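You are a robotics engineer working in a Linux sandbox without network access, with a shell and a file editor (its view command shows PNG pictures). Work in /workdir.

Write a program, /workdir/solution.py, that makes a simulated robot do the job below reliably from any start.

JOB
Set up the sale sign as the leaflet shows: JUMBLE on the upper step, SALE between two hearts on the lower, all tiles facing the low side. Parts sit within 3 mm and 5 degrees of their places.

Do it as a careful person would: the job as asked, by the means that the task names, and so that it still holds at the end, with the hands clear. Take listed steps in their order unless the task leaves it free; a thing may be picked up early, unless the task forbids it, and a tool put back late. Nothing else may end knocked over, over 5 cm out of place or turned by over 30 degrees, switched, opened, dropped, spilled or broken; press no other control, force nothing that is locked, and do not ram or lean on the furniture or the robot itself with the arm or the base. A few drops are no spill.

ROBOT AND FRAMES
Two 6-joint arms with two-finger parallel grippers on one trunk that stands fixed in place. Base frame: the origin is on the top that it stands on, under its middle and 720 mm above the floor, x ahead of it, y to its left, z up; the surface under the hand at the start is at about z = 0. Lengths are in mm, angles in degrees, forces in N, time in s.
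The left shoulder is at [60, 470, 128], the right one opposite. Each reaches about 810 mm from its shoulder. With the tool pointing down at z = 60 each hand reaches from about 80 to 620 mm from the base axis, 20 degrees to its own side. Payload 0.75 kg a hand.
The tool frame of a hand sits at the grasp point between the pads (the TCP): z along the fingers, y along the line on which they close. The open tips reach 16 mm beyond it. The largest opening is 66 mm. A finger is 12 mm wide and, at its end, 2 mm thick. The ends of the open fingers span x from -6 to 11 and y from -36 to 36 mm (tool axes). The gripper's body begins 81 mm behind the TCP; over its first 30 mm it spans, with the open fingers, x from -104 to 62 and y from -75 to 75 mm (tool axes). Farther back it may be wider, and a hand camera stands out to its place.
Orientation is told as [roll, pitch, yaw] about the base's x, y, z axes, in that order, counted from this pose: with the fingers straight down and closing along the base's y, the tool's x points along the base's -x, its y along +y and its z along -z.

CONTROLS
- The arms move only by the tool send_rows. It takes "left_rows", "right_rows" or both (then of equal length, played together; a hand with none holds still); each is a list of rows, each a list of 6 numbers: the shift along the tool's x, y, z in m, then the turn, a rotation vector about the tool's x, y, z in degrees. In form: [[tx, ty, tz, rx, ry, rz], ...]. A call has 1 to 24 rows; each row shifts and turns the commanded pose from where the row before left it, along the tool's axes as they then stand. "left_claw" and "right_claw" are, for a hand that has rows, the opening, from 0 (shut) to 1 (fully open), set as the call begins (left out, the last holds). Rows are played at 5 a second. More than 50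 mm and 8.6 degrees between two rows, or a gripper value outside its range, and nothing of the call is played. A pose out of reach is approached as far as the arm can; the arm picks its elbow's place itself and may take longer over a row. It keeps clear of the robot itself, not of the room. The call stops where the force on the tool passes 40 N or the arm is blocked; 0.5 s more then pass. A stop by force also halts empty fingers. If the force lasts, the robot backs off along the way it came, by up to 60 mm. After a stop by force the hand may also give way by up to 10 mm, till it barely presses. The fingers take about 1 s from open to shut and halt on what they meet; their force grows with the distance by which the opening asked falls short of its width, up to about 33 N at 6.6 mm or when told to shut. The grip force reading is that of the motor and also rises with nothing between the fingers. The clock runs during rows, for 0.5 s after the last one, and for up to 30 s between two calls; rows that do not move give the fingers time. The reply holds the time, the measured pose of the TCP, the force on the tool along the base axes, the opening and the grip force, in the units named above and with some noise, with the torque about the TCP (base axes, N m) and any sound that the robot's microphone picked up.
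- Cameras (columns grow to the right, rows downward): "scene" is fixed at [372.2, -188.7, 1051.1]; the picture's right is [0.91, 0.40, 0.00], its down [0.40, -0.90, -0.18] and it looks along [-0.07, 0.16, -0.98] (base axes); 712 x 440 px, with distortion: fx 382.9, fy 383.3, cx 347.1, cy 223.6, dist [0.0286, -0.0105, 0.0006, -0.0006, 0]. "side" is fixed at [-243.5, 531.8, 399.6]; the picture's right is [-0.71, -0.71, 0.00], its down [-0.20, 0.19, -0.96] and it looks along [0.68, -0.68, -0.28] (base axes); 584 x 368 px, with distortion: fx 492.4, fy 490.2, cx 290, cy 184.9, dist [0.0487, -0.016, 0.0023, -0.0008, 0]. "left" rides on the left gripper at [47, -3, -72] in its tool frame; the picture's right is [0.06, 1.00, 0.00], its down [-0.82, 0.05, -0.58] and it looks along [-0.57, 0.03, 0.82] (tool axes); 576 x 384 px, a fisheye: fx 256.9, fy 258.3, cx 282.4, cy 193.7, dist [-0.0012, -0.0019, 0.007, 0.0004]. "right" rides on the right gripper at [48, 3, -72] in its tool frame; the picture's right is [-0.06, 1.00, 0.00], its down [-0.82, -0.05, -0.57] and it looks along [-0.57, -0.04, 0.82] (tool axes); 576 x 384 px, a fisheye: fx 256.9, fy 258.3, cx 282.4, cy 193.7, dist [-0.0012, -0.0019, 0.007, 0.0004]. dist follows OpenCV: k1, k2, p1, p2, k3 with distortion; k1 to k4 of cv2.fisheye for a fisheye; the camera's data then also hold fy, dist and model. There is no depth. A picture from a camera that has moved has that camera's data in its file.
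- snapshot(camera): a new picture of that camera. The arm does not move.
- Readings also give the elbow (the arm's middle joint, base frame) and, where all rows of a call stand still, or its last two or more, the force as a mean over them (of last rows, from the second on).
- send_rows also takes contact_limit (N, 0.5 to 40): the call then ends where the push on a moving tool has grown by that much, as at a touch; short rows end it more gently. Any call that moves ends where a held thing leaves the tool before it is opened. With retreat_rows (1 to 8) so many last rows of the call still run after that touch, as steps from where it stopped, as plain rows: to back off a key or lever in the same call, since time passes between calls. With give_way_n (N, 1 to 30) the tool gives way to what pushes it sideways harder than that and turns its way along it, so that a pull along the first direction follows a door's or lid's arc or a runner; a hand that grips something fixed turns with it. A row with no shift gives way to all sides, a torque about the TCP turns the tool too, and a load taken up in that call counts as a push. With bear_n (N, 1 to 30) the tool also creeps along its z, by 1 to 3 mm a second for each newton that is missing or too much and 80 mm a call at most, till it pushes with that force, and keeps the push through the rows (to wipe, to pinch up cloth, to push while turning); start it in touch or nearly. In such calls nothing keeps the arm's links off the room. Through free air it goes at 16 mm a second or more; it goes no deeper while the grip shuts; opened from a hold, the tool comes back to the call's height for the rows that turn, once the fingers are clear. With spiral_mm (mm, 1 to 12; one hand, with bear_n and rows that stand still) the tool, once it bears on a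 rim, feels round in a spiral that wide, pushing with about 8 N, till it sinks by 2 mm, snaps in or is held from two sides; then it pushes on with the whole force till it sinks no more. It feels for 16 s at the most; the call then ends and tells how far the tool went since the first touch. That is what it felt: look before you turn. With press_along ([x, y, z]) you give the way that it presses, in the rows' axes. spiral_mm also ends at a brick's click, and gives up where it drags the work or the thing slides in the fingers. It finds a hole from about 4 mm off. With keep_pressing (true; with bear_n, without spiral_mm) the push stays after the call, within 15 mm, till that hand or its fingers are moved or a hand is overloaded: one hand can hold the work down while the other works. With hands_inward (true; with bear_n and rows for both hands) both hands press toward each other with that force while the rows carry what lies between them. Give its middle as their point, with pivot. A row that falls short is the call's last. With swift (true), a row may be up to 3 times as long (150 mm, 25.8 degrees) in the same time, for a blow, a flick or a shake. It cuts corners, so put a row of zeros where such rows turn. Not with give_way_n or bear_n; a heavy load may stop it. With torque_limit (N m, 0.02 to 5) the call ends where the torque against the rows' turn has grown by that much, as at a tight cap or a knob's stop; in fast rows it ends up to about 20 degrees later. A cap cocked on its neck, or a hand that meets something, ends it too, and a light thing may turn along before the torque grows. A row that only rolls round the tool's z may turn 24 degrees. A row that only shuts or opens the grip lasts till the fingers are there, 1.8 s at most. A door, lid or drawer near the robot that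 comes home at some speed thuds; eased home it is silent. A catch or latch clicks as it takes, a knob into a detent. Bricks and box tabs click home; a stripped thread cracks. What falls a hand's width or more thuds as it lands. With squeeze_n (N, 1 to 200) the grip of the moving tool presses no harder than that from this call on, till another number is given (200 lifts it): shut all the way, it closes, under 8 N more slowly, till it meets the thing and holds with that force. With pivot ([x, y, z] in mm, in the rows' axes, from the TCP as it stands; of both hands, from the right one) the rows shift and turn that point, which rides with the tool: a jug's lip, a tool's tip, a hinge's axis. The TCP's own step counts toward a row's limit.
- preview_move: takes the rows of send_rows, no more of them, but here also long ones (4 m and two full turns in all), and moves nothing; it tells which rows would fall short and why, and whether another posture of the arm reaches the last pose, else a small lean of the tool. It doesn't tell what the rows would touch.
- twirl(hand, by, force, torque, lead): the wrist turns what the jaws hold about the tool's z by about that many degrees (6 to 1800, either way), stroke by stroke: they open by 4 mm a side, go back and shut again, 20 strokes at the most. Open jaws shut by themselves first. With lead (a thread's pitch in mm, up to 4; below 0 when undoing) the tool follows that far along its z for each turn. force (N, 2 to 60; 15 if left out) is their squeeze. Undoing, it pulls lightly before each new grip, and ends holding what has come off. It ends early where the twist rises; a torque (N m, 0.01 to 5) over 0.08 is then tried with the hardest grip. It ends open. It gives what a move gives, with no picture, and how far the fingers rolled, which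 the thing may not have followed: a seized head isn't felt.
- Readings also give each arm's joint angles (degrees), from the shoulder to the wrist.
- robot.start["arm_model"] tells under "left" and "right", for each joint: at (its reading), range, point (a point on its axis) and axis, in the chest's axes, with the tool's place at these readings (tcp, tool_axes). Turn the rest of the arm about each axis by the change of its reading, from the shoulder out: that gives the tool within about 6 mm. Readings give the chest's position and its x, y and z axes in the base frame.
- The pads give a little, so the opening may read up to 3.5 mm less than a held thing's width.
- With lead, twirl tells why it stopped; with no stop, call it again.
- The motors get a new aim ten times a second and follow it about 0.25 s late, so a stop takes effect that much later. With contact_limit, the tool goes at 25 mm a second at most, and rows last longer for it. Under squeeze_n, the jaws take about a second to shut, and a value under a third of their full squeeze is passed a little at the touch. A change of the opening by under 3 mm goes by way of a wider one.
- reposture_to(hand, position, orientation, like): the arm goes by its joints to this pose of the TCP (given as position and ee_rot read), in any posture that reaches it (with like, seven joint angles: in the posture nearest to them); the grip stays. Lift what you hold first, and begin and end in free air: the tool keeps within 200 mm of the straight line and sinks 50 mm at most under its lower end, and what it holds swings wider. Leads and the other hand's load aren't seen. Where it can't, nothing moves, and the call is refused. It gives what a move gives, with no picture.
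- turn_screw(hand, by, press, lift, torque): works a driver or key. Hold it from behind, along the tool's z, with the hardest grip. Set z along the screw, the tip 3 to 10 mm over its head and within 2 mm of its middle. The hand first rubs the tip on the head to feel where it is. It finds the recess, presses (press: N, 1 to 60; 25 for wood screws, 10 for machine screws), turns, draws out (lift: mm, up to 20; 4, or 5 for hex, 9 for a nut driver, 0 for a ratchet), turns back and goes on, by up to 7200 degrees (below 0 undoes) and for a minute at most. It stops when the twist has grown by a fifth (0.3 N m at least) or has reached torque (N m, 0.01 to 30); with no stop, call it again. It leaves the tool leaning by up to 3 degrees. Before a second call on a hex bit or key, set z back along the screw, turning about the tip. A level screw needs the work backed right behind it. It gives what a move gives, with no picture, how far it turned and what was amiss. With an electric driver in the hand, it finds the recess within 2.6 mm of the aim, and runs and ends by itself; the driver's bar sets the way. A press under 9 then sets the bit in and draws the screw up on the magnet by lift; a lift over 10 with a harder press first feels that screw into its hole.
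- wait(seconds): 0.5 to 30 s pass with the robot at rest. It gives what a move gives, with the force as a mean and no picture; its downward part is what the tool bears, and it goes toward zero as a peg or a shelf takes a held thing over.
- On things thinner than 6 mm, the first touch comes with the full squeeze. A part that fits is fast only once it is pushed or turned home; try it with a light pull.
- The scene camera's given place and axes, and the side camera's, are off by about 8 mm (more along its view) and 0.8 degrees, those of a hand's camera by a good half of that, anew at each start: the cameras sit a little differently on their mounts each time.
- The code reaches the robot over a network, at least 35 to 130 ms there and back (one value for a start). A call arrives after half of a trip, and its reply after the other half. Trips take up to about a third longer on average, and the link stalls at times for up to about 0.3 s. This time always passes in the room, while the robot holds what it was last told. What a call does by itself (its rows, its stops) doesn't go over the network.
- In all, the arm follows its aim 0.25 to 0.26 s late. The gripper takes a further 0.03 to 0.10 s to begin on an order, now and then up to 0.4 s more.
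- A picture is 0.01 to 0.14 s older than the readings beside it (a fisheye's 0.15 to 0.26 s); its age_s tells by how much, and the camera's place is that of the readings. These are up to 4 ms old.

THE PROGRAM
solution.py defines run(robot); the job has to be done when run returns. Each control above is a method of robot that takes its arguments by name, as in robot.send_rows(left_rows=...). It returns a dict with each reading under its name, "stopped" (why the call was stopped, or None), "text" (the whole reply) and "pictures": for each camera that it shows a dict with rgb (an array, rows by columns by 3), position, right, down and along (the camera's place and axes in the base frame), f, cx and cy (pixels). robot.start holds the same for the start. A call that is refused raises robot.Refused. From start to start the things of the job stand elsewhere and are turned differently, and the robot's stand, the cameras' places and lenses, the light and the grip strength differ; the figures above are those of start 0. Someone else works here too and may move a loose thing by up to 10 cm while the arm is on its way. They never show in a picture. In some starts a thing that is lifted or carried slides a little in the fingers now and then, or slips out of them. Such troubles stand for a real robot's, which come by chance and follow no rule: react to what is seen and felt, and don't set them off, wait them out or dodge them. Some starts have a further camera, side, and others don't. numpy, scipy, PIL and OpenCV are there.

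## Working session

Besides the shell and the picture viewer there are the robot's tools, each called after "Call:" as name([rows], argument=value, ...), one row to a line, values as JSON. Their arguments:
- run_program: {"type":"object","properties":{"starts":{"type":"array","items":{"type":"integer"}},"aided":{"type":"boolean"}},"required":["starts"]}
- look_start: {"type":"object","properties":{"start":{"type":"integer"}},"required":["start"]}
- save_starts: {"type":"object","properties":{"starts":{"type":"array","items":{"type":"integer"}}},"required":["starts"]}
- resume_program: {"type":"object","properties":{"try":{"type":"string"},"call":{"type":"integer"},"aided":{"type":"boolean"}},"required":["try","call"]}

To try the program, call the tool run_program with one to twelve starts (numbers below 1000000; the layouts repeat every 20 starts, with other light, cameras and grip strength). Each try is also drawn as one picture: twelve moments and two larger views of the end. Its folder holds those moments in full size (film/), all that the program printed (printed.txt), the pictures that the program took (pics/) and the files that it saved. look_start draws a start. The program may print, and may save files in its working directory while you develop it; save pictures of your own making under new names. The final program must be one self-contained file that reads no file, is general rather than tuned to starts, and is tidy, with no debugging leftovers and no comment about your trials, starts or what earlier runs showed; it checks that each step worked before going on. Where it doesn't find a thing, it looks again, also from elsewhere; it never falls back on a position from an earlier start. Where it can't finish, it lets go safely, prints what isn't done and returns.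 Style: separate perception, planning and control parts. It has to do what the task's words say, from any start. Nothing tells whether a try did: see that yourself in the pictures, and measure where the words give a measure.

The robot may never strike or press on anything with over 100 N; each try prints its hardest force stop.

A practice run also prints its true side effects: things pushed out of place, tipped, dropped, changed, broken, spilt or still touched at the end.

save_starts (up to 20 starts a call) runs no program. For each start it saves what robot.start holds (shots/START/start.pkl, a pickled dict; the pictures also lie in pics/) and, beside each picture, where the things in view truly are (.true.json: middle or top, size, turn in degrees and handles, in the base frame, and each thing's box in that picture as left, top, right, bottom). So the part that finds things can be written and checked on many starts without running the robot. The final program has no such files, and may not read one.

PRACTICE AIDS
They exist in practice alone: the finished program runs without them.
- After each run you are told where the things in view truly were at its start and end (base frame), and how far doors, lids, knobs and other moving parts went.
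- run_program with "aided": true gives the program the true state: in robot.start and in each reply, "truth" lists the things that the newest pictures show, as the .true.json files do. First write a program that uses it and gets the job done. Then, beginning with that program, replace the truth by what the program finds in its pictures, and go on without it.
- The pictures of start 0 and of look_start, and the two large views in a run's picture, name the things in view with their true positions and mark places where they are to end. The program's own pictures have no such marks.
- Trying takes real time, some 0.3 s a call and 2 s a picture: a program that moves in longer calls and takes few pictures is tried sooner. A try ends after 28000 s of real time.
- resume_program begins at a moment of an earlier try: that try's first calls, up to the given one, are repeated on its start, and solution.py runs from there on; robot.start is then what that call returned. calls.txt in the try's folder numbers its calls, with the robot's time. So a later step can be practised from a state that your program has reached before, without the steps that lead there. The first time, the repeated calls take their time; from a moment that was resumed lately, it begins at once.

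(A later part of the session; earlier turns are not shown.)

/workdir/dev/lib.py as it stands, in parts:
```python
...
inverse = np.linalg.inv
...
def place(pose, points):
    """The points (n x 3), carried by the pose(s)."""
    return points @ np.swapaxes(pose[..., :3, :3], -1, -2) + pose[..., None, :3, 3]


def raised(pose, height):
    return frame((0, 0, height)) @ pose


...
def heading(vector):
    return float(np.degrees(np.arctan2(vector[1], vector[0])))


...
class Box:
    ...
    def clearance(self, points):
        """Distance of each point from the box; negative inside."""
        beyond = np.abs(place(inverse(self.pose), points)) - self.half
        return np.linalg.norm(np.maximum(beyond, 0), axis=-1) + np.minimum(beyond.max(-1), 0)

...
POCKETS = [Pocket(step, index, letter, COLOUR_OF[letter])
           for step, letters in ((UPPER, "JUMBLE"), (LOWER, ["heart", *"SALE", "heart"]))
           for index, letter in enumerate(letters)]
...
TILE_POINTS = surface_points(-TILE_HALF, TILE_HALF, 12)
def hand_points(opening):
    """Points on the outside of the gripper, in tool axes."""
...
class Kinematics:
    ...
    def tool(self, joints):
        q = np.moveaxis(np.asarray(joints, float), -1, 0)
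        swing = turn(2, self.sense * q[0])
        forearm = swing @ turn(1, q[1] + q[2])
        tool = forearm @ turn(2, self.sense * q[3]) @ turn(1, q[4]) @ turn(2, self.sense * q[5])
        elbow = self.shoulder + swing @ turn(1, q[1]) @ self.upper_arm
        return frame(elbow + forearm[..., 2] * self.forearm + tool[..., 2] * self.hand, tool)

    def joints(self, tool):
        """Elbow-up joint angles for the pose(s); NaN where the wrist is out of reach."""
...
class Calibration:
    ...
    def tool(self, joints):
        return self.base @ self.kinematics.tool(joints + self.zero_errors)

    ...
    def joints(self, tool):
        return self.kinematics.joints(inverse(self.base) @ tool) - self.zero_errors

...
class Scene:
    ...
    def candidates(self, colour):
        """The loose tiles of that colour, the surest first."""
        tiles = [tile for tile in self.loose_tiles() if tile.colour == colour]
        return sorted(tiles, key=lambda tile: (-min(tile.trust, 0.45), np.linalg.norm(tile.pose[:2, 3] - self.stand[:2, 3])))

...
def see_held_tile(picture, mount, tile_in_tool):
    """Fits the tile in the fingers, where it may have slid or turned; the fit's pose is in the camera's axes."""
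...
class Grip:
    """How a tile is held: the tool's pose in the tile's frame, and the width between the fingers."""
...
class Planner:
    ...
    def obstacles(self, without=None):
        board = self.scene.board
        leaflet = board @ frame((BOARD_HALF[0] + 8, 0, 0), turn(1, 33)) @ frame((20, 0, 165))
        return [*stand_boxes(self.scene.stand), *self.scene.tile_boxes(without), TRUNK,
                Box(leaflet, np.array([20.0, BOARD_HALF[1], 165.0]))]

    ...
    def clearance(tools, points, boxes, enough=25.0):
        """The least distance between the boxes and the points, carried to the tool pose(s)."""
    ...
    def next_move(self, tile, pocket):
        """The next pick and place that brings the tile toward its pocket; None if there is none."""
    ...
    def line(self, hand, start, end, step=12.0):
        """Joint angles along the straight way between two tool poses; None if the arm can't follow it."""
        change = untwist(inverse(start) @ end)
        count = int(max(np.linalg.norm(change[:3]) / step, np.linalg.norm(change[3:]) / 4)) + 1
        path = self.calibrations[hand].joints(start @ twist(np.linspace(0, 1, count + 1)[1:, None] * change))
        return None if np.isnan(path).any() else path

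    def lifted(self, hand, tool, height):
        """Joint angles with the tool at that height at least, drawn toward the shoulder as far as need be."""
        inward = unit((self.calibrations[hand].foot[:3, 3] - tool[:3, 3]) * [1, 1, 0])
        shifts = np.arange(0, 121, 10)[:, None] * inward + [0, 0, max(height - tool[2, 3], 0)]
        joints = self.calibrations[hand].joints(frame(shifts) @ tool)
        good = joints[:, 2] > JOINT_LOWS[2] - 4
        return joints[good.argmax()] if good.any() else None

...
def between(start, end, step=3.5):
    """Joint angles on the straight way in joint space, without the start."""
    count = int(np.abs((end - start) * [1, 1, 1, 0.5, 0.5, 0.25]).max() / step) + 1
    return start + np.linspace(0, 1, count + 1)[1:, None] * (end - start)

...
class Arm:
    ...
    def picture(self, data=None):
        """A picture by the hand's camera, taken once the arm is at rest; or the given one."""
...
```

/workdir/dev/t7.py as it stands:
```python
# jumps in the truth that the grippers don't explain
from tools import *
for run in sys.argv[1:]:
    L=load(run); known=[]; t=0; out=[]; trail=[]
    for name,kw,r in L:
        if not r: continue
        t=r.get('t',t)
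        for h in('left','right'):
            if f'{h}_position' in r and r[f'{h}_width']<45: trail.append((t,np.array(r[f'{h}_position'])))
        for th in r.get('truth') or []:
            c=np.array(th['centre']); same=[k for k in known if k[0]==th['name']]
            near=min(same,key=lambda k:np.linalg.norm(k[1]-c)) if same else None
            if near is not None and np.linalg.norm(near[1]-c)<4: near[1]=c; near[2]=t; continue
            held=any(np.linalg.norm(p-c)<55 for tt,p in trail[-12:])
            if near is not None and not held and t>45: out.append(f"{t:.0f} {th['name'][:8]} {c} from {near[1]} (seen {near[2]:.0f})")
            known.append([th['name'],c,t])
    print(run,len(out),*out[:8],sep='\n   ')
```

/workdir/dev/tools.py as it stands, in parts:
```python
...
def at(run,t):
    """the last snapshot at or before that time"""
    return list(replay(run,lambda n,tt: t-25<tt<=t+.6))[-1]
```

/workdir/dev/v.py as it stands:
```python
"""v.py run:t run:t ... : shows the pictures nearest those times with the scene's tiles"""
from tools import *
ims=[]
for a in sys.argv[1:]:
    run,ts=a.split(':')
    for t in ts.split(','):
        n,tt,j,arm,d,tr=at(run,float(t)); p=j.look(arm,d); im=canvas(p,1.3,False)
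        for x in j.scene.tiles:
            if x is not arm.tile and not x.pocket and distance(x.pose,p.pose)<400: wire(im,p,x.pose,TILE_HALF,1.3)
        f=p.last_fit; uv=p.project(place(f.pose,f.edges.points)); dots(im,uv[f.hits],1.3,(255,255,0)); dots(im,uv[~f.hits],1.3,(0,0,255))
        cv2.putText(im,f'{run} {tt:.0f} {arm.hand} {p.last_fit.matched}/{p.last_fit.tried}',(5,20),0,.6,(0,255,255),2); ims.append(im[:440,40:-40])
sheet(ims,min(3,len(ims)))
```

Call:
run_program(starts=[26,27,29,32,33,35,36,39,40,41,42,43], aided=true)

```text
start 26: the program ran to its end; ended at 760 s after 500 calls; force stops 0; side effects: none; picture: runs/010_start26/film.png
truly, at the start (base frame, mm): red letter tile middle [535.0, 104.0, 42.0], turned -67.0 degrees; orange letter tile middle [410.0, -413.0, 42.0], turned 57.0 degrees; yellow letter tile middle [355.0, -328.0, 42.0], turned -95.0 degrees; green letter tile middle [480.0, 195.0, 42.0], turned -86.0 degrees; blue letter tile middle [280.0, -346.0, 42.0], turned -39.0 degrees; purple letter tile middle [270.0, 108.0, 42.0], turned -106.0 degrees; heart tile middle [326.0, 194.0, 42.0], turned -70.0 degrees; teal letter tile middle [355.0, 108.0, 42.0], turned -78.0 degrees; pink letter tile middle [480.0, -415.0, 42.0], turned -99.0 degrees; blue letter tile middle [525.0, -328.0, 42.0], turned -100.0 degrees; purple letter tile middle [440.0, 108.0, 42.0], turned -72.0 degrees; heart tile middle [395.0, 195.0, 42.0], turned -91.0 degrees; stepped sign stand middle [367.0, -110.0, 51.0], turned -90.0 degrees; cream job board middle [395.0, -110.0, 6.0], turned -90.0 degrees; brown letter tile middle [440.0, -328.0, 42.0], turned -78.0 degrees; grey letter tile middle [310.0, -415.0, 42.0],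 turned -91.0 degrees
truly, at the end (base frame, mm): red letter tile middle [395.0, 10.0, 106.0], turned -90.0 degrees; orange letter tile middle [395.0, -38.0, 106.0], turned -90.0 degrees; yellow letter tile middle [395.0, -86.0, 106.0], turned -90.0 degrees; green letter tile middle [395.0, -134.0, 106.0], turned -90.0 degrees; blue letter tile middle [395.0, -182.0, 106.0], turned -90.0 degrees; purple letter tile middle [339.0, -182.0, 56.0], turned -90.0 degrees; heart tile middle [339.0, 10.0, 56.0], turned -90.0 degrees; teal letter tile middle [339.0, -38.0, 56.0], turned -90.0 degrees; pink letter tile middle [339.0, -86.0, 56.0], turned -90.0 degrees; blue letter tile middle [339.0, -134.0, 56.0], turned -90.0 degrees; purple letter tile middle [395.0, -230.0, 106.0], turned -90.0 degrees; heart tile middle [339.0, -230.0, 56.0], turned -90.0 degrees; grey letter tile middle [310.0, -415.0, 42.0], turned -91.0 degrees; brown letter tile middle [440.0, -328.0, 42.0], turned -78.0 degrees; stepped sign stand middle [367.0, -110.0, 51.0], turned -90.0 degrees; cream job board middle [395.0, -110.0, 6.0], turned -90.0 degrees
The sign is set up.

start 27: the program ran to its end; ended at 725 s after 497 calls; force stops 0; side effects: none; picture: runs/010_start27/film.png
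truly, at the start (base frame, mm): red letter tile middle [507.0, 96.0, 42.0], turned -152.0 degrees; orange letter tile middle [395.0, -415.0, 42.0], turned -88.0 degrees; yellow letter tile middle [355.0, -328.0, 42.0], turned -95.0 degrees; green letter tile middle [464.0, 181.0, 42.0], turned 55.0 degrees; blue letter tile middle [270.0, -328.0, 42.0], turned -85.0 degrees; purple letter tile middle [270.0, 108.0, 42.0], turned -106.0 degrees; heart tile middle [310.0, 195.0, 42.0], turned -108.0 degrees; teal letter tile middle [355.0, 108.0, 42.0], turned -78.0 degrees; pink letter tile middle [480.0, -415.0, 42.0], turned -99.0 degrees; blue letter tile middle [505.0, -319.0, 42.0], turned 84.0 degrees; purple letter tile middle [440.0, 108.0, 42.0], turned -72.0 degrees; heart tile middle [395.0, 195.0, 42.0], turned -91.0 degrees; stepped sign stand middle [367.0, -110.0, 51.0], turned -90.0 degrees; cream job board middle [395.0, -110.0, 6.0], turned -90.0 degrees; brown letter tile middle [440.0, -328.0, 42.0], turned -78.0 degrees; grey letter tile middle [310.0, -415.0, 42.0], turned -91.0 degrees
truly, at the end (base frame, mm): red letter tile middle [395.0, 10.0, 106.0], turned -90.0 degrees; orange letter tile middle [395.0, -38.0, 106.0], turned -90.0 degrees; yellow letter tile middle [395.0, -86.0, 106.0], turned -90.0 degrees; green letter tile middle [395.0, -134.0, 106.0], turned -90.0 degrees; blue letter tile middle [395.0, -182.0, 106.0], turned -90.0 degrees; purple letter tile middle [339.0, -182.0, 56.0], turned -90.0 degrees; heart tile middle [339.0, -230.0, 56.0], turned -90.0 degrees; teal letter tile middle [339.0, -38.0, 56.0], turned -90.0 degrees; pink letter tile middle [339.0, -86.0, 56.0], turned -90.0 degrees; blue letter tile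 middle [339.0, -134.0, 56.0], turned -90.0 degrees; purple letter tile middle [395.0, -230.0, 106.0], turned -90.0 degrees; heart tile middle [339.0, 10.0, 56.0], turned -90.0 degrees; grey letter tile middle [310.0, -415.0, 42.0], turned -91.0 degrees; brown letter tile middle [440.0, -328.0, 42.0], turned -78.0 degrees; stepped sign stand middle [367.0, -110.0, 51.0], turned -90.0 degrees; cream job board middle [395.0, -110.0, 6.0], turned -90.0 degrees
The sign is set up.

start 29: the program ran to its end; ended at 763 s after 516 calls; force stops 0; side effects: none; picture: runs/010_start29/film.png
truly, at the start (base frame, mm): red letter tile middle [525.0, 58.0, 42.0], turned -99.0 degrees; orange letter tile middle [395.0, -465.0, 42.0], turned -88.0 degrees; yellow letter tile middle [355.0, -378.0, 42.0], turned -95.0 degrees; green letter tile middle [480.0, 145.0, 42.0], turned -86.0 degrees; blue letter tile middle [270.0, -378.0, 42.0], turned -85.0 degrees; purple letter tile middle [252.0, 72.0, 42.0], turned 150.0 degrees; heart tile middle [310.0, 145.0, 42.0], turned -108.0 degrees; teal letter tile middle [345.0, 66.0, 42.0], turned 29.0 degrees; pink letter tile middle [477.0, -450.0, 42.0], turned 75.0 degrees; blue letter tile middle [525.0, -378.0, 42.0], turned -100.0 degrees; purple letter tile middle [422.0, 52.0, 42.0], turned -41.0 degrees; heart tile middle [395.0, 145.0, 42.0], turned -91.0 degrees; stepped sign stand middle [367.0, -160.0, 51.0], turned -90.0 degrees; cream job board middle [395.0, -160.0, 6.0], turned -90.0 degrees; brown letter tile middle [440.0, -378.0, 42.0], turned -78.0 degrees; grey letter tile middle [310.0, -465.0, 42.0], turned -91.0 degrees
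truly, at the end (base frame, mm): red letter tile middle [395.0, -40.0, 106.0], turned -90.0 degrees; orange letter tile middle [395.0, -88.0, 106.0], turned -90.0 degrees; yellow letter tile middle [395.0, -136.0, 106.0], turned -90.0 degrees; green letter tile middle [395.0, -184.0, 106.0], turned -90.0 degrees; blue letter tile middle [395.0, -232.0, 106.0], turned -90.0 degrees; purple letter tile middle [395.0, -280.0, 106.0], turned -90.0 degrees; heart tile middle [339.0, -280.0, 56.0], turned -90.0 degrees; teal letter tile middle [339.0, -88.0, 56.0], turned -90.0 degrees; pink letter tile middle [339.0, -136.0, 56.0], turned -90.0 degrees; blue letter tile middle [339.0, -184.0, 56.0], turned -90.0 degrees; purple letter tile middle [339.0, -232.0, 56.0], turned -90.0 degrees; heart tile middle [339.0, -40.0, 56.0], turned -90.0 degrees; grey letter tile middle [310.0, -465.0, 42.0], turned -91.0 degrees; brown letter tile middle [440.0, -378.0, 42.0], turned -78.0 degrees; stepped sign stand middle [367.0, -160.0, 51.0], turned -90.0 degrees; cream job board middle [395.0, -160.0, 6.0], turned -90.0 degrees
The sign is set up.

start 32: the program ran to its end; ended at 667 s after 451 calls; force stops 0; side effects: none; picture: runs/010_start32/film.png
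truly, at the start (base frame, mm): red letter tile middle [475.0, 58.0, 42.0], turned -99.0 degrees; orange letter tile middle [339.0, -447.0, 42.0], turned -92.0 degrees; yellow letter tile middle [305.0, -378.0, 42.0], turned -95.0 degrees; green letter tile middle [430.0, 145.0, 42.0], turned -86.0 degrees; blue letter tile middle [220.0, -378.0, 42.0], turned -85.0 degrees; purple letter tile middle [220.0, 58.0, 42.0], turned -106.0 degrees; heart tile middle [248.0, 143.0, 42.0], turned -109.0 degrees; teal letter tile middle [305.0, 58.0, 42.0], turned -78.0 degrees; pink letter tile middle [437.0, -454.0, 42.0], turned 30.0 degrees; blue letter tile middle [475.0, -378.0, 42.0], turned -100.0 degrees; purple letter tile middle [390.0, 58.0, 42.0], turned -72.0 degrees; heart tile middle [345.0, 145.0, 42.0], turned -91.0 degrees; stepped sign stand middle [317.0, -160.0, 51.0], turned -90.0 degrees; cream job board middle [345.0, -160.0, 6.0], turned -90.0 degrees; brown letter tile middle [390.0, -378.0, 42.0], turned -78.0 degrees; grey letter tile middle [260.0, -465.0, 42.0], turned -91.0 degrees
truly, at the end (base frame, mm): red letter tile middle [345.0, -40.0, 106.0], turned -90.0 degrees; orange letter tile middle [345.0, -88.0, 106.0], turned -90.0 degrees; yellow letter tile middle [345.0, -136.0, 106.0], turned -90.0 degrees; green letter tile middle [345.0, -184.0, 106.0], turned -90.0 degrees; blue letter tile middle [345.0, -232.0, 106.0], turned -90.0 degrees; purple letter tile middle [289.0, -232.0, 56.0], turned -90.0 degrees; heart tile middle [289.0, -280.0, 56.0], turned -90.0 degrees; teal letter tile middle [289.0, -88.0, 56.0], turned -90.0 degrees; pink letter tile middle [289.0, -136.0, 56.0], turned -90.0 degrees; blue letter tile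 middle [289.0, -184.0, 56.0], turned -90.0 degrees; purple letter tile middle [345.0, -280.0, 106.0], turned -90.0 degrees; heart tile middle [289.0, -40.0, 56.0], turned -90.0 degrees; grey letter tile middle [260.0, -465.0, 42.0], turned -91.0 degrees; brown letter tile middle [390.0, -378.0, 42.0], turned -78.0 degrees; stepped sign stand middle [317.0, -160.0, 51.0], turned -90.0 degrees; cream job board middle [345.0, -160.0, 6.0], turned -90.0 degrees
The sign is set up.

start 33: the program ran to its end; ended at 722 s after 495 calls; force stops 0; side effects: none; picture: runs/010_start33/film.png
truly, at the start (base frame, mm): red letter tile middle [525.0, 108.0, 42.0], turned -99.0 degrees; orange letter tile middle [395.0, -415.0, 42.0], turned -88.0 degrees; yellow letter tile middle [355.0, -328.0, 42.0], turned -95.0 degrees; green letter tile middle [480.0, 195.0, 42.0], turned -86.0 degrees; blue letter tile middle [270.0, -328.0, 42.0], turned -85.0 degrees; purple letter tile middle [288.0, 124.0, 42.0], turned 0.0 degrees; heart tile middle [313.0, 182.0, 42.0], turned 77.0 degrees; teal letter tile middle [355.0, 108.0, 42.0], turned -78.0 degrees; pink letter tile middle [472.0, -434.0, 42.0], turned 47.0 degrees; blue letter tile middle [525.0, -328.0, 42.0], turned -100.0 degrees; purple letter tile middle [440.0, 108.0, 42.0], turned -72.0 degrees; heart tile middle [395.0, 195.0, 42.0], turned -91.0 degrees; stepped sign stand middle [367.0, -110.0, 51.0], turned -90.0 degrees; cream job board middle [395.0, -110.0, 6.0], turned -90.0 degrees; brown letter tile middle [440.0, -328.0, 42.0], turned -78.0 degrees; grey letter tile middle [310.0, -415.0, 42.0], turned -91.0 degrees
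truly, at the end (base frame, mm): red letter tile middle [395.0, 10.0, 106.0], turned -90.0 degrees; orange letter tile middle [395.0, -38.0, 106.0], turned -90.0 degrees; yellow letter tile middle [395.0, -86.0, 106.0], turned -90.0 degrees; green letter tile middle [395.0, -134.0, 106.0], turned -89.0 degrees; blue letter tile middle [395.0, -182.0, 106.0], turned -90.0 degrees; purple letter tile middle [339.0, -182.0, 56.0], turned -90.0 degrees; heart tile middle [339.0, 10.0, 56.0], turned -90.0 degrees; teal letter tile middle [339.0, -38.0, 56.0], turned -90.0 degrees; pink letter tile middle [339.0, -86.0, 56.0], turned -90.0 degrees; blue letter tile middle [339.0, -134.0, 56.0], turned -90.0 degrees; purple letter tile middle [395.0, -230.0, 106.0], turned -90.0 degrees; heart tile middle [339.0, -230.0, 56.0], turned -90.0 degrees; grey letter tile middle [310.0, -415.0, 42.0], turned -91.0 degrees; brown letter tile middle [440.0, -328.0, 42.0], turned -78.0 degrees; stepped sign stand middle [367.0, -110.0, 51.0], turned -90.0 degrees; cream job board middle [395.0, -110.0, 6.0], turned -90.0 degrees
The sign is set up.

start 35: the program ran to its end; ended at 769 s after 494 calls; force stops 0; side effects: none; picture: runs/010_start35/film.png
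truly, at the start (base frame, mm): red letter tile middle [525.0, 108.0, 42.0], turned -99.0 degrees; orange letter tile middle [395.0, -415.0, 42.0], turned -88.0 degrees; yellow letter tile middle [355.0, -328.0, 42.0], turned -95.0 degrees; green letter tile middle [480.0, 195.0, 42.0], turned -86.0 degrees; blue letter tile middle [266.0, -346.0, 42.0], turned -100.0 degrees; purple letter tile middle [270.0, 108.0, 42.0], turned -106.0 degrees; heart tile middle [310.0, 195.0, 42.0], turned -108.0 degrees; teal letter tile middle [340.0, 98.0, 42.0], turned 41.0 degrees; pink letter tile middle [470.0, -412.0, 42.0], turned -2.0 degrees; blue letter tile middle [525.0, -328.0, 42.0], turned -100.0 degrees; purple letter tile middle [440.0, 108.0, 42.0], turned -72.0 degrees; heart tile middle [395.0, 195.0, 42.0], turned -91.0 degrees; stepped sign stand middle [367.0, -110.0, 51.0], turned -90.0 degrees; cream job board middle [395.0, -110.0, 6.0], turned -90.0 degrees; brown letter tile middle [440.0, -328.0, 42.0], turned -78.0 degrees; grey letter tile middle [310.0, -415.0, 42.0], turned -91.0 degrees
truly, at the end (base frame, mm): red letter tile middle [395.0, 10.0, 106.0], turned -90.0 degrees; orange letter tile middle [395.0, -38.0, 106.0], turned -90.0 degrees; yellow letter tile middle [395.0, -86.0, 106.0], turned -90.0 degrees; green letter tile middle [395.0, -134.0, 106.0], turned -90.0 degrees; blue letter tile middle [395.0, -182.0, 106.0], turned -90.0 degrees; purple letter tile middle [339.0, -182.0, 56.0], turned -90.0 degrees; heart tile middle [339.0, -230.0, 56.0], turned -90.0 degrees; teal letter tile middle [339.0, -38.0, 56.0], turned -90.0 degrees; pink letter tile middle [339.0, -86.0, 56.0], turned -90.0 degrees; blue letter tile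 middle [339.0, -134.0, 56.0], turned -90.0 degrees; purple letter tile middle [395.0, -230.0, 106.0], turned -90.0 degrees; heart tile middle [339.0, 10.0, 56.0], turned -90.0 degrees; grey letter tile middle [310.0, -415.0, 42.0], turned -91.0 degrees; brown letter tile middle [440.0, -328.0, 42.0], turned -78.0 degrees; stepped sign stand middle [367.0, -110.0, 51.0], turned -90.0 degrees; cream job board middle [395.0, -110.0, 6.0], turned -90.0 degrees
The sign is set up.

start 36: the program ran to its end; ended at 731 s after 474 calls; force stops 0; side effects: none; picture: runs/010_start36/film.png
truly, at the start (base frame, mm): red letter tile middle [475.0, 108.0, 42.0], turned -99.0 degrees; orange letter tile middle [345.0, -415.0, 42.0], turned -88.0 degrees; yellow letter tile middle [305.0, -328.0, 42.0], turned -95.0 degrees; green letter tile middle [430.0, 195.0, 42.0], turned -86.0 degrees; blue letter tile middle [220.0, -328.0, 42.0], turned -85.0 degrees; purple letter tile middle [220.0, 108.0, 42.0], turned -106.0 degrees; heart tile middle [260.0, 195.0, 42.0], turned -108.0 degrees; teal letter tile middle [305.0, 108.0, 42.0], turned -78.0 degrees; pink letter tile middle [430.0, -415.0, 42.0], turned -99.0 degrees; blue letter tile middle [486.0, -322.0, 42.0], turned 35.0 degrees; purple letter tile middle [390.0, 108.0, 42.0], turned -72.0 degrees; heart tile middle [345.0, 195.0, 42.0], turned -91.0 degrees; stepped sign stand middle [317.0, -110.0, 51.0], turned -90.0 degrees; cream job board middle [345.0, -110.0, 6.0], turned -90.0 degrees; brown letter tile middle [390.0, -328.0, 42.0], turned -78.0 degrees; sale sign leaflet middle [640.0, -110.0, 133.0], turned -90.0 degrees
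truly, at the end (base frame, mm): red letter tile middle [345.0, 10.0, 106.0], turned -90.0 degrees; orange letter tile middle [345.0, -38.0, 106.0], turned -90.0 degrees; yellow letter tile middle [345.0, -86.0, 106.0], turned -90.0 degrees; green letter tile middle [345.0, -134.0, 106.0], turned -90.0 degrees; blue letter tile middle [345.0, -182.0, 106.0], turned -90.0 degrees; purple letter tile middle [289.0, -182.0, 56.0], turned -90.0 degrees; heart tile middle [289.0, -230.0, 56.0], turned -90.0 degrees; teal letter tile middle [289.0, -38.0, 56.0], turned -90.0 degrees; pink letter tile middle [289.0, -86.0, 56.0], turned -90.0 degrees; blue letter tile middle [289.0, -134.0, 56.0], turned -90.0 degrees; purple letter tile middle [345.0, -230.0, 106.0], turned -90.0 degrees; heart tile middle [289.0, 10.0, 56.0], turned -90.0 degrees; grey letter tile middle [260.0, -415.0, 42.0], turned -91.0 degrees; brown letter tile middle [390.0, -328.0, 42.0], turned -78.0 degrees; stepped sign stand middle [317.0, -110.0, 51.0], turned -90.0 degrees; cream job board middle [345.0, -110.0, 6.0], turned -90.0 degrees
Mishap: no clear way for the left hand
The sign is set up.

start 39: the program ran to its end; ended at 732 s after 502 calls; force stops 0; side effects: none; picture: runs/010_start39/film.png
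truly, at the start (base frame, mm): red letter tile middle [525.0, 108.0, 42.0], turned -99.0 degrees; orange letter tile middle [386.0, -435.0, 42.0], turned 160.0 degrees; yellow letter tile middle [355.0, -328.0, 42.0], turned -95.0 degrees; green letter tile middle [480.0, 195.0, 42.0], turned -86.0 degrees; blue letter tile middle [270.0, -328.0, 42.0], turned -85.0 degrees; purple letter tile middle [270.0, 108.0, 42.0], turned -106.0 degrees; heart tile middle [310.0, 195.0, 42.0], turned -108.0 degrees; teal letter tile middle [355.0, 108.0, 42.0], turned -78.0 degrees; pink letter tile middle [496.0, -432.0, 42.0], turned 15.0 degrees; blue letter tile middle [525.0, -328.0, 42.0], turned -100.0 degrees; purple letter tile middle [440.0, 108.0, 42.0], turned -72.0 degrees; heart tile middle [395.0, 210.0, 42.0], turned 164.0 degrees; stepped sign stand middle [367.0, -110.0, 51.0], turned -90.0 degrees; cream job board middle [395.0, -110.0, 6.0], turned -90.0 degrees; brown letter tile middle [440.0, -328.0, 42.0], turned -78.0 degrees; grey letter tile middle [310.0, -415.0, 42.0], turned -91.0 degrees
truly, at the end (base frame, mm): red letter tile middle [395.0, 10.0, 106.0], turned -90.0 degrees; orange letter tile middle [395.0, -38.0, 106.0], turned -90.0 degrees; yellow letter tile middle [395.0, -86.0, 106.0], turned -90.0 degrees; green letter tile middle [395.0, -134.0, 106.0], turned -90.0 degrees; blue letter tile middle [395.0, -182.0, 106.0], turned -90.0 degrees; purple letter tile middle [339.0, -182.0, 56.0], turned -90.0 degrees; heart tile middle [338.0, 9.0, 56.0], turned -90.0 degrees; teal letter tile middle [339.0, -38.0, 56.0], turned -90.0 degrees; pink letter tile middle [338.0, -86.0, 56.0], turned -90.0 degrees; blue letter tile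 middle [339.0, -134.0, 56.0], turned -90.0 degrees; purple letter tile middle [395.0, -230.0, 106.0], turned -90.0 degrees; heart tile middle [339.0, -230.0, 56.0], turned -90.0 degrees; grey letter tile middle [310.0, -415.0, 42.0], turned -91.0 degrees; brown letter tile middle [440.0, -328.0, 42.0], turned -78.0 degrees; stepped sign stand middle [367.0, -110.0, 51.0], turned -90.0 degrees; cream job board middle [395.0, -110.0, 6.0], turned -90.0 degrees
The sign is set up.

start 40: the program ran to its end; ended at 715 s after 486 calls; force stops 0; side effects: none; picture: runs/010_start40/film.png
truly, at the start (base frame, mm): red letter tile middle [475.0, 108.0, 42.0], turned -99.0 degrees; orange letter tile middle [345.0, -415.0, 42.0], turned -88.0 degrees; yellow letter tile middle [308.0, -314.0, 42.0], turned -68.0 degrees; green letter tile middle [430.0, 195.0, 42.0], turned -86.0 degrees; blue letter tile middle [237.0, -319.0, 42.0], turned 16.0 degrees; purple letter tile middle [220.0, 108.0, 42.0], turned -106.0 degrees; heart tile middle [260.0, 195.0, 42.0], turned -108.0 degrees; teal letter tile middle [308.0, 125.0, 42.0], turned 25.0 degrees; pink letter tile middle [430.0, -415.0, 42.0], turned -99.0 degrees; blue letter tile middle [475.0, -328.0, 42.0], turned -100.0 degrees; purple letter tile middle [390.0, 108.0, 42.0], turned -72.0 degrees; heart tile middle [357.0, 207.0, 42.0], turned 136.0 degrees; stepped sign stand middle [317.0, -110.0, 51.0], turned -90.0 degrees; cream job board middle [345.0, -110.0, 6.0], turned -90.0 degrees; brown letter tile middle [390.0, -328.0, 42.0], turned -78.0 degrees; grey letter tile middle [260.0, -415.0, 42.0], turned -91.0 degrees
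truly, at the end (base frame, mm): red letter tile middle [344.0, 10.0, 106.0], turned -90.0 degrees; orange letter tile middle [345.0, -38.0, 106.0], turned -90.0 degrees; yellow letter tile middle [344.0, -86.0, 106.0], turned -90.0 degrees; green letter tile middle [345.0, -135.0, 106.0], turned -90.0 degrees; blue letter tile middle [345.0, -183.0, 106.0], turned -90.0 degrees; purple letter tile middle [289.0, -182.0, 56.0], turned -90.0 degrees; heart tile middle [289.0, -230.0, 56.0], turned -90.0 degrees; teal letter tile middle [288.0, -38.0, 56.0], turned -90.0 degrees; pink letter tile middle [288.0, -86.0, 56.0], turned -90.0 degrees; blue letter tile middle [289.0, -134.0, 56.0], turned -90.0 degrees; purple letter tile middle [345.0, -230.0, 106.0], turned -90.0 degrees; heart tile middle [288.0, 10.0, 56.0], turned -90.0 degrees; grey letter tile middle [260.0, -415.0, 42.0], turned -91.0 degrees; brown letter tile middle [390.0, -328.0, 42.0], turned -78.0 degrees; stepped sign stand middle [317.0, -110.0, 51.0], turned -90.0 degrees; cream job board middle [345.0, -110.0, 6.0], turned -90.0 degrees
The sign is set up.

start 41: the program ran to its end; ended at 741 s after 481 calls; force stops 0; side effects: none; picture: runs/010_start41/film.png
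truly, at the start (base frame, mm): red letter tile middle [488.0, 119.0, 42.0], turned 79.0 degrees; orange letter tile middle [345.0, -415.0, 42.0], turned -88.0 degrees; yellow letter tile middle [313.0, -345.0, 42.0], turned -178.0 degrees; green letter tile middle [430.0, 195.0, 42.0], turned -86.0 degrees; blue letter tile middle [220.0, -328.0, 42.0], turned -85.0 degrees; purple letter tile middle [220.0, 108.0, 42.0], turned -106.0 degrees; heart tile middle [260.0, 195.0, 42.0], turned -108.0 degrees; teal letter tile middle [305.0, 108.0, 42.0], turned -78.0 degrees; pink letter tile middle [430.0, -415.0, 42.0], turned -99.0 degrees; blue letter tile middle [475.0, -328.0, 42.0], turned -100.0 degrees; purple letter tile middle [371.0, 106.0, 42.0], turned -172.0 degrees; heart tile middle [345.0, 195.0, 42.0], turned -91.0 degrees; stepped sign stand middle [317.0, -110.0, 51.0], turned -90.0 degrees; cream job board middle [345.0, -110.0, 6.0], turned -90.0 degrees; brown letter tile middle [390.0, -328.0, 42.0], turned -78.0 degrees; grey letter tile middle [260.0, -415.0, 42.0], turned -91.0 degrees
truly, at the end (base frame, mm): red letter tile middle [344.0, 10.0, 106.0], turned -90.0 degrees; orange letter tile middle [345.0, -38.0, 106.0], turned -90.0 degrees; yellow letter tile middle [345.0, -86.0, 106.0], turned -90.0 degrees; green letter tile middle [345.0, -134.0, 106.0], turned -90.0 degrees; blue letter tile middle [345.0, -182.0, 106.0], turned -90.0 degrees; purple letter tile middle [289.0, -182.0, 56.0], turned -90.0 degrees; heart tile middle [289.0, -230.0, 56.0], turned -90.0 degrees; teal letter tile middle [288.0, -39.0, 56.0], turned -90.0 degrees; pink letter tile middle [288.0, -86.0, 56.0], turned -90.0 degrees; blue letter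 tile middle [289.0, -135.0, 56.0], turned -90.0 degrees; purple letter tile middle [345.0, -230.0, 106.0], turned -90.0 degrees; heart tile middle [288.0, 9.0, 56.0], turned -89.0 degrees; grey letter tile middle [260.0, -415.0, 42.0], turned -91.0 degrees; brown letter tile middle [390.0, -328.0, 42.0], turned -78.0 degrees; stepped sign stand middle [317.0, -111.0, 51.0], turned -90.0 degrees; cream job board middle [345.0, -110.0, 6.0], turned -90.0 degrees
The sign is set up.

start 42: the program ran to its end; ended at 698 s after 473 calls; force stops 0; side effects: none; picture: runs/010_start42/film.png
truly, at the start (base frame, mm): red letter tile middle [525.0, 58.0, 42.0], turned -99.0 degrees; orange letter tile middle [395.0, -465.0, 42.0], turned -88.0 degrees; yellow letter tile middle [347.0, -364.0, 42.0], turned 110.0 degrees; green letter tile middle [480.0, 145.0, 42.0], turned -86.0 degrees; blue letter tile middle [270.0, -378.0, 42.0], turned -85.0 degrees; purple letter tile middle [270.0, 58.0, 42.0], turned -106.0 degrees; heart tile middle [310.0, 145.0, 42.0], turned -108.0 degrees; teal letter tile middle [355.0, 58.0, 42.0], turned -78.0 degrees; pink letter tile middle [480.0, -465.0, 42.0], turned -99.0 degrees; blue letter tile middle [525.0, -378.0, 42.0], turned -100.0 degrees; purple letter tile middle [440.0, 58.0, 42.0], turned -72.0 degrees; heart tile middle [395.0, 145.0, 42.0], turned -91.0 degrees; stepped sign stand middle [367.0, -160.0, 51.0], turned -90.0 degrees; cream job board middle [395.0, -160.0, 6.0], turned -90.0 degrees; brown letter tile middle [440.0, -378.0, 42.0], turned -78.0 degrees; grey letter tile middle [310.0, -465.0, 42.0], turned -91.0 degrees
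truly, at the end (base frame, mm): red letter tile middle [395.0, -40.0, 106.0], turned -90.0 degrees; orange letter tile middle [395.0, -88.0, 106.0], turned -90.0 degrees; yellow letter tile middle [395.0, -136.0, 106.0], turned -90.0 degrees; green letter tile middle [395.0, -184.0, 106.0], turned -91.0 degrees; blue letter tile middle [395.0, -233.0, 106.0], turned -90.0 degrees; purple letter tile middle [339.0, -232.0, 56.0], turned -90.0 degrees; heart tile middle [339.0, -280.0, 56.0], turned -90.0 degrees; teal letter tile middle [339.0, -88.0, 56.0], turned -90.0 degrees; pink letter tile middle [339.0, -136.0, 56.0], turned -90.0 degrees; blue letter tile middle [339.0, -184.0, 56.0], turned -90.0 degrees; purple letter tile middle [395.0, -280.0, 106.0], turned -90.0 degrees; heart tile middle [339.0, -40.0, 56.0], turned -90.0 degrees; grey letter tile middle [310.0, -465.0, 42.0], turned -91.0 degrees; brown letter tile middle [440.0, -378.0, 42.0], turned -78.0 degrees; stepped sign stand middle [367.0, -160.0, 51.0], turned -90.0 degrees; cream job board middle [395.0, -160.0, 6.0], turned -90.0 degrees
The sign is set up.

start 43: the program ran to its end; ended at 694 s after 474 calls; force stops 0; side effects: none; picture: runs/010_start43/film.png
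truly, at the start (base frame, mm): red letter tile middle [525.0, 108.0, 42.0], turned -99.0 degrees; orange letter tile middle [401.0, -397.0, 42.0], turned 102.0 degrees; yellow letter tile middle [355.0, -328.0, 42.0], turned -95.0 degrees; green letter tile middle [498.0, 199.0, 42.0], turned 15.0 degrees; blue letter tile middle [270.0, -328.0, 42.0], turned -85.0 degrees; purple letter tile middle [270.0, 108.0, 42.0], turned -106.0 degrees; heart tile middle [310.0, 195.0, 42.0], turned -108.0 degrees; teal letter tile middle [355.0, 108.0, 42.0], turned -78.0 degrees; pink letter tile middle [467.0, -416.0, 42.0], turned -36.0 degrees; blue letter tile middle [525.0, -328.0, 42.0], turned -100.0 degrees; purple letter tile middle [440.0, 108.0, 42.0], turned -72.0 degrees; heart tile middle [395.0, 195.0, 42.0], turned -91.0 degrees; stepped sign stand middle [367.0, -110.0, 51.0], turned -90.0 degrees; cream job board middle [395.0, -110.0, 6.0], turned -90.0 degrees; brown letter tile middle [440.0, -328.0, 42.0], turned -78.0 degrees; grey letter tile middle [310.0, -415.0, 42.0], turned -91.0 degrees
truly, at the end (base frame, mm): red letter tile middle [395.0, 10.0, 106.0], turned -90.0 degrees; orange letter tile middle [395.0, -38.0, 106.0], turned -90.0 degrees; yellow letter tile middle [395.0, -86.0, 106.0], turned -90.0 degrees; green letter tile middle [395.0, -134.0, 106.0], turned -90.0 degrees; blue letter tile middle [395.0, -182.0, 106.0], turned -90.0 degrees; purple letter tile middle [339.0, -182.0, 56.0], turned -90.0 degrees; heart tile middle [339.0, -230.0, 56.0], turned -90.0 degrees; teal letter tile middle [339.0, -38.0, 56.0], turned -90.0 degrees; pink letter tile middle [339.0, -86.0, 56.0], turned -90.0 degrees; blue letter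 tile middle [339.0, -134.0, 56.0], turned -90.0 degrees; purple letter tile middle [395.0, -231.0, 106.0], turned -90.0 degrees; heart tile middle [339.0, 10.0, 56.0], turned -90.0 degrees; grey letter tile middle [310.0, -415.0, 42.0], turned -91.0 degrees; brown letter tile middle [440.0, -328.0, 42.0], turned -78.0 degrees; stepped sign stand middle [367.0, -110.0, 51.0], turned -90.0 degrees; cream job board middle [395.0, -110.0, 6.0], turned -90.0 degrees
The sign is set up.
```

```bash
cd /workdir; cp -r src dev/src_010; cat > dev/summ.sh <<'EOF'
#!/bin/bash
# anomalies in the logs of a batch
for d in /workdir/runs/$1_start*; do f=$d/out.txt
echo "== $(basename $d) $(grep bearings $f | cut -c1-32) entries $(( $(grep -c corner $f) )) faces $(grep -c read_face $f) setdowns $(grep -c set_down $f) end $(tail -1 $f | cut -c1-40)"
grep -E "PRINT|False|None|search|seek|Error" $f | grep -v "sign is set" | cut -c1-130 | head -${2:-8}
grep held $f | awk '{ if ($3>4||$3<-4||$4>6||$4<-5||$5>5||$5<-5) printf " slide@%s(%s %s %s)",$1,$3,$4,$5}'; grep "take.*True" $f | awk '{ if ($8>3||$8<-3||$9>3||$9<-3||$10>4||$10<-4) printf " moved@%s(%s %s %s)",$1,$8,$9,$10}'; echo
done | grep -v '^$'
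EOF
chmod +x dev/summ.sh; dev/summ.sh 010; cd dev; python t7.py $(cd ../runs; ls -d 010*) | tr '\n' ' '
```

```text
== 010_start26    43 bearings 15 tiles [5, 4] y entries 39 faces 1 setdowns 6 end   756 PRINT The sign is set up.
  483 take right teal False w18/40.1 moved -0.4 1.1 0.3 at 261.2 7.9 41.6 off 
  483 seek_stand
  493 take right teal False w18/40.1 moved 0.1 0.1 -0.0 at 261.2 8.1 41.4 off 
  493 seek_stand
  502 take right teal False w18/40.1 moved -0.1 0.0 0.0 at 261.2 8.1 41.6 off 
  502 seek_stand
 slide@618(-0.8 -5.3 -1.7)
== 010_start27    44 bearings 14 tiles [5, 4] p entries 39 faces 0 setdowns 6 end   721 PRINT The sign is set up.
 moved@165(-2.2 0.1 -7.5)
== 010_start29    46 bearings 17 tiles [5, 4] b entries 36 faces 1 setdowns 7 end   759 PRINT The sign is set up.
== 010_start32    44 bearings 15 tiles [5, 4] y entries 36 faces 1 setdowns 5 end   663 PRINT The sign is set up.
== 010_start33    41 bearings 14 tiles [5, 4] y entries 36 faces 0 setdowns 7 end   718 PRINT The sign is set up.
 moved@58(5.0 0.2 -7.0) moved@154(-2.5 0.6 -7.4) moved@190(-1.4 -0.1 -6.1)
== 010_start35    44 bearings 14 tiles [5, 4] b entries 36 faces 2 setdowns 6 end   765 PRINT The sign is set up.
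   44 search teal None
== 010_start36    46 bearings 15 tiles [5, 4] b entries 36 faces 0 setdowns 6 end   726 PRINT The sign is set up.
  454 PRINT Mishap: no clear way for the left hand
 slide@492(0.4 6.1 1.2)
== 010_start39    41 bearings 14 tiles [5, 4] t entries 36 faces 4 setdowns 7 end   728 PRINT The sign is set up.
== 010_start40    44 bearings 15 tiles [5, 4] b entries 36 faces 2 setdowns 6 end   711 PRINT The sign is set up.
 slide@312(0.7 -5.6 -0.4) moved@62(-2.4 3.9 0.9)
== 010_start41    45 bearings 14 tiles [5, 4] y entries 36 faces 3 setdowns 6 end   737 PRINT The sign is set up.
   57 take left red False w18/40.0 moved 0.0 0.0 0.0 at 471.8 121.9 41.2 off 
 slide@549(1.2 -5.2 -2.8) moved@126(1.9 1.2 -5.4)
== 010_start42    43 bearings 15 tiles [5, 4] b entries 36 faces 3 setdowns 6 end   694 PRINT The sign is set up.
 slide@212(0.4 -7.2 -0.6)
== 010_start43    43 bearings 14 tiles [5, 4] y entries 36 faces 1 setdowns 6 end   689 PRINT The sign is set up.
 slide@516(-0.5 -7.7 0.1) moved@507(-3.6 1.2 -1.0) moved@645(1.1 -3.6 0.1)
010_start26    0 010_start27    0 010_start29    0 010_start32    0 010_start33    0 010_start35    0 010_start36    0 010_start39    1    495 book [ 946. -472.  122.] from [ 951. -473.  146.] (seen 495) 010_start40    0 010_start41    0 010_start42    0 010_start43    0 
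```

```bash
cd /workdir/dev && python v.py 010_start26:483,493 010_start41:57 010_start35:23,26,19; grep -B4 -A6 "no clear" ../runs/010_start36/out.txt | cut -c1-120; for s in 29 35 41 36; do head -1 ../runs/010_start$s/out.txt; done
```

```text
  423   corner 1.0 1.3 -13.6
  428   sits heart True 0.93 0.2 0.4 -0.5 0.3 -0.1 0.5 glyph 0.0 0.0 stand 125/187
  447 take left teal True w42/41.1 moved 0.6 0.8 0.1 at 309.0 108.4 42.5 off 1.4 -1.1 -0.3
  454   held -1.5 -4.1 -2.6 stand 107/114 0.6 0.4 -0.2 local -0.1 -0.1 0.2
  454 PRINT Mishap: no clear way for the left hand
  461   held 0.1 -0.2 -0.2 stand 138/180 0.6 0.5 -0.2 local 0.1 0.0 0.0
  469 set_down 227.2 8.7 42.0
  486 take right teal True w18/17.0 moved 0.5 -0.5 -0.6 at 227.6 8.8 40.8 off 1.0 -1.9 -0.6
  492   held 0.4 6.1 1.2 stand 123/149 0.1 0.6 -0.1 local -0.1 -0.0 0.6
  496   held 0.1 -0.1 -0.5 stand 127/175 -0.0 0.4 -0.1 local 0.1 -0.2 0.1
  498   corner 2.2 1.8 3.2
   46 bearings 17 tiles [5, 4] blu:1.0/0.0 yel:1.0/2.5 whi:1.0/0.5 red:1.0/3.1 gre:0.9/2.2 pur:1.0/2.1 whi:1.0/2.8 tea:1.0/0.6 pur:0.8/0.8 whi:0.2/0.0 whi:0.2/0.0 whi:0.2/0.0 ora:1.0/1.6 gre:0.9/1.4 pin:0.7/1.2 bro:0.4/1.2 blu:0.4/1.1
   44 bearings 14 tiles [5, 4] blu:0.9/0.0 yel:1.0/2.4 red:1.0/3.6 pur:1.0/3.1 pur:0.8/0.0 gre:0.8/2.2 whi:0.5/1.0 whi:0.6/1.2 tea:0.1/1.3 ora:0.9/1.7 gre:0.8/1.4 pin:0.5/0.6 bro:0.6/1.2 blu:0.3/1.1
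   45 bearings 14 tiles [5, 4] yel:1.0/2.9 blu:0.9/0.0 bro:0.6/1.2 gre:0.9/2.1 tea:1.0/1.8 pur:1.0/1.0 whi:0.7/0.9 whi:1.0/2.2 red:0.2/1.2 pur:0.5/0.7 ora:1.0/1.7 gre:0.8/1.4 pin:0.7/1.2 blu:0.3/1.1
   46 bearings 15 tiles [5, 4] bro:0.9/1.2 pur:1.0/1.3 tea:1.0/1.3 yel:1.0/1.6 red:0.7/1.0 whi:0.7/0.6 whi:0.6/1.0 gre:0.4/1.2 pur:0.6/0.6 whi:0.1/0.0 blu:0.7/0.0 gre:0.8/0.7 ora:0.7/1.0 pin:0.7/1.2 blu:0.4/0.0
```

View /workdir/m1.png

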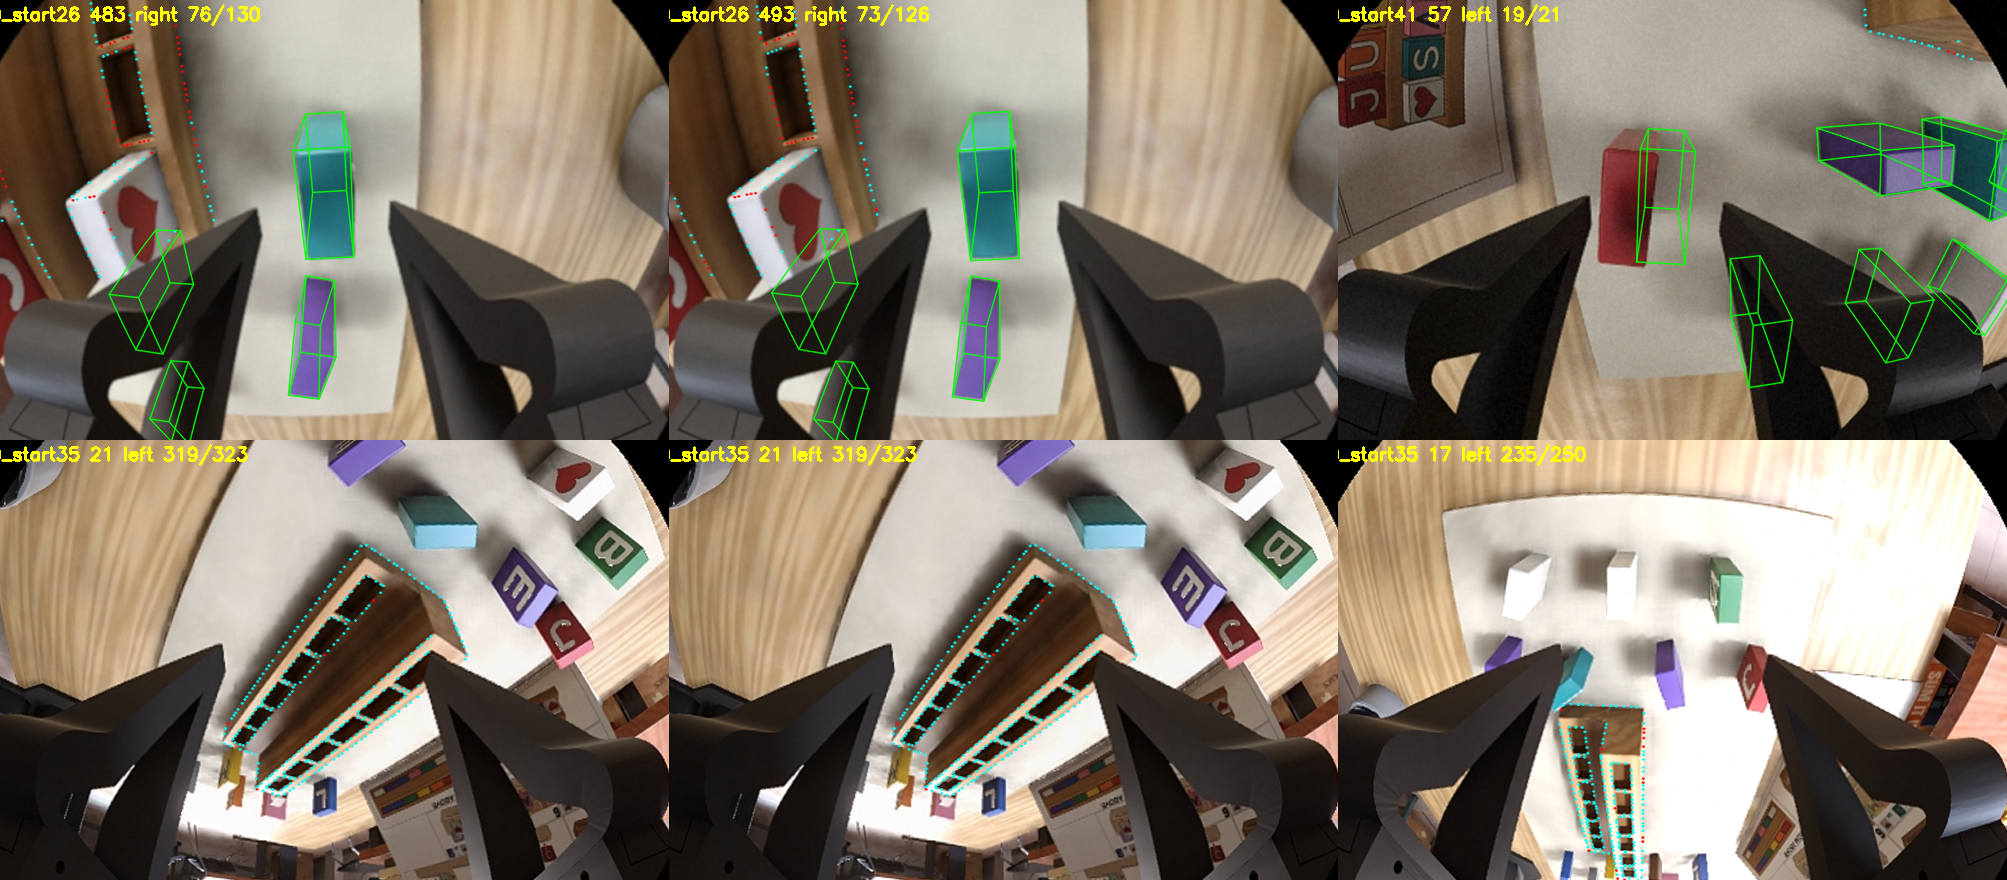

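```bash
cd /workdir/dev && cat > t10.py <<'EOF'
from tools import *
n,t,j,arm,d,tr=at('010_start36',447-4)
tile=j.scene.candidates('teal')[0]; k=POCKETS[7]; m=j.planner.next_move(tile,k); print(t,m.hand,m.goal[:3,3],heading(m.goal[:,0]),m.grip.width)
n,t,j,arm,d,tr=at('010_start36',454); print(t,arm.tool,arm.joints)
p=arm.picture(d); f=see_held_tile(p,arm.calibration.mount,inverse(arm.grip.pose)); arm.grip=Grip(inverse(arm.calibration.mount@f.pose),arm.grip.width)
goal=raised(m.goal@arm.grip.pose,25); print(goal,arm.calibration.joints(goal),arm.calibration.joints(m.goal@m.grip.pose),arm.calibration.joints(raised(m.goal@m.grip.pose,42)))
pts=np.vstack([hand_points(arm.opening),place(inverse(arm.grip.pose),TILE_POINTS)]); P=j.planner; c=arm.calibration
for h in (0,125,150):
    up,down=P.lifted('left',arm.tool,h),P.lifted('left',goal,h); print(h,up,down)
    legs=[P.line('left',arm.tool,c.tool(up)),between(up,down),P.line('left',c.tool(down),goal)]
    print([None if l is None else P.clearance(c.tool(l),pts,P.obstacles(arm.tile)) for l in legs])
EOF
python t10.py
```

```text
441.7 left [227.21   8.75  42.  ] -29.852710839818513 42.0
454.2 [[ -0.83   0.5    0.24 244.13]
 [  0.49   0.86  -0.13  -2.44]
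 [ -0.27   0.01  -0.96 147.46]
 [  0.     0.     0.     1.  ]] [ 72.81  21.92  76.5  -10.34  70.26  45.17]
[[ -0.82   0.5    0.27 224.11]
 [  0.48   0.87  -0.15  10.45]
 [ -0.31   0.    -0.95  90.62]
 [  0.     0.     0.     1.  ]] [ 75.53  20.48  90.45 -14.2   57.06  52.28] [ 74.49  23.82  90.71 -11.63  55.01  50.62] [ 74.43  20.85  86.88 -10.77  61.66  48.94]
0 [ 72.81  21.92  76.5  -10.34  70.26  45.17] [ 75.53  20.48  90.45 -14.2   57.06  52.28]
[np.float64(22.20845319856482), np.float64(1.235624463558537), np.float64(1.2356244635584233)]
125 [ 72.81  21.92  76.5  -10.34  70.26  45.17] [ 75.48  18.38  86.8  -13.36  62.63  50.59]
[np.float64(22.20845319856482), np.float64(1.235624463558466), np.float64(1.2356244635584375)]
150 [ 72.81  21.84  76.14 -10.31  70.7   45.08] [ 75.44  17.23  83.63 -12.87  66.82  49.43]
[np.float64(23.196667742628716), np.float64(1.2356244635585227), np.float64(1.2356244635584375)]
```

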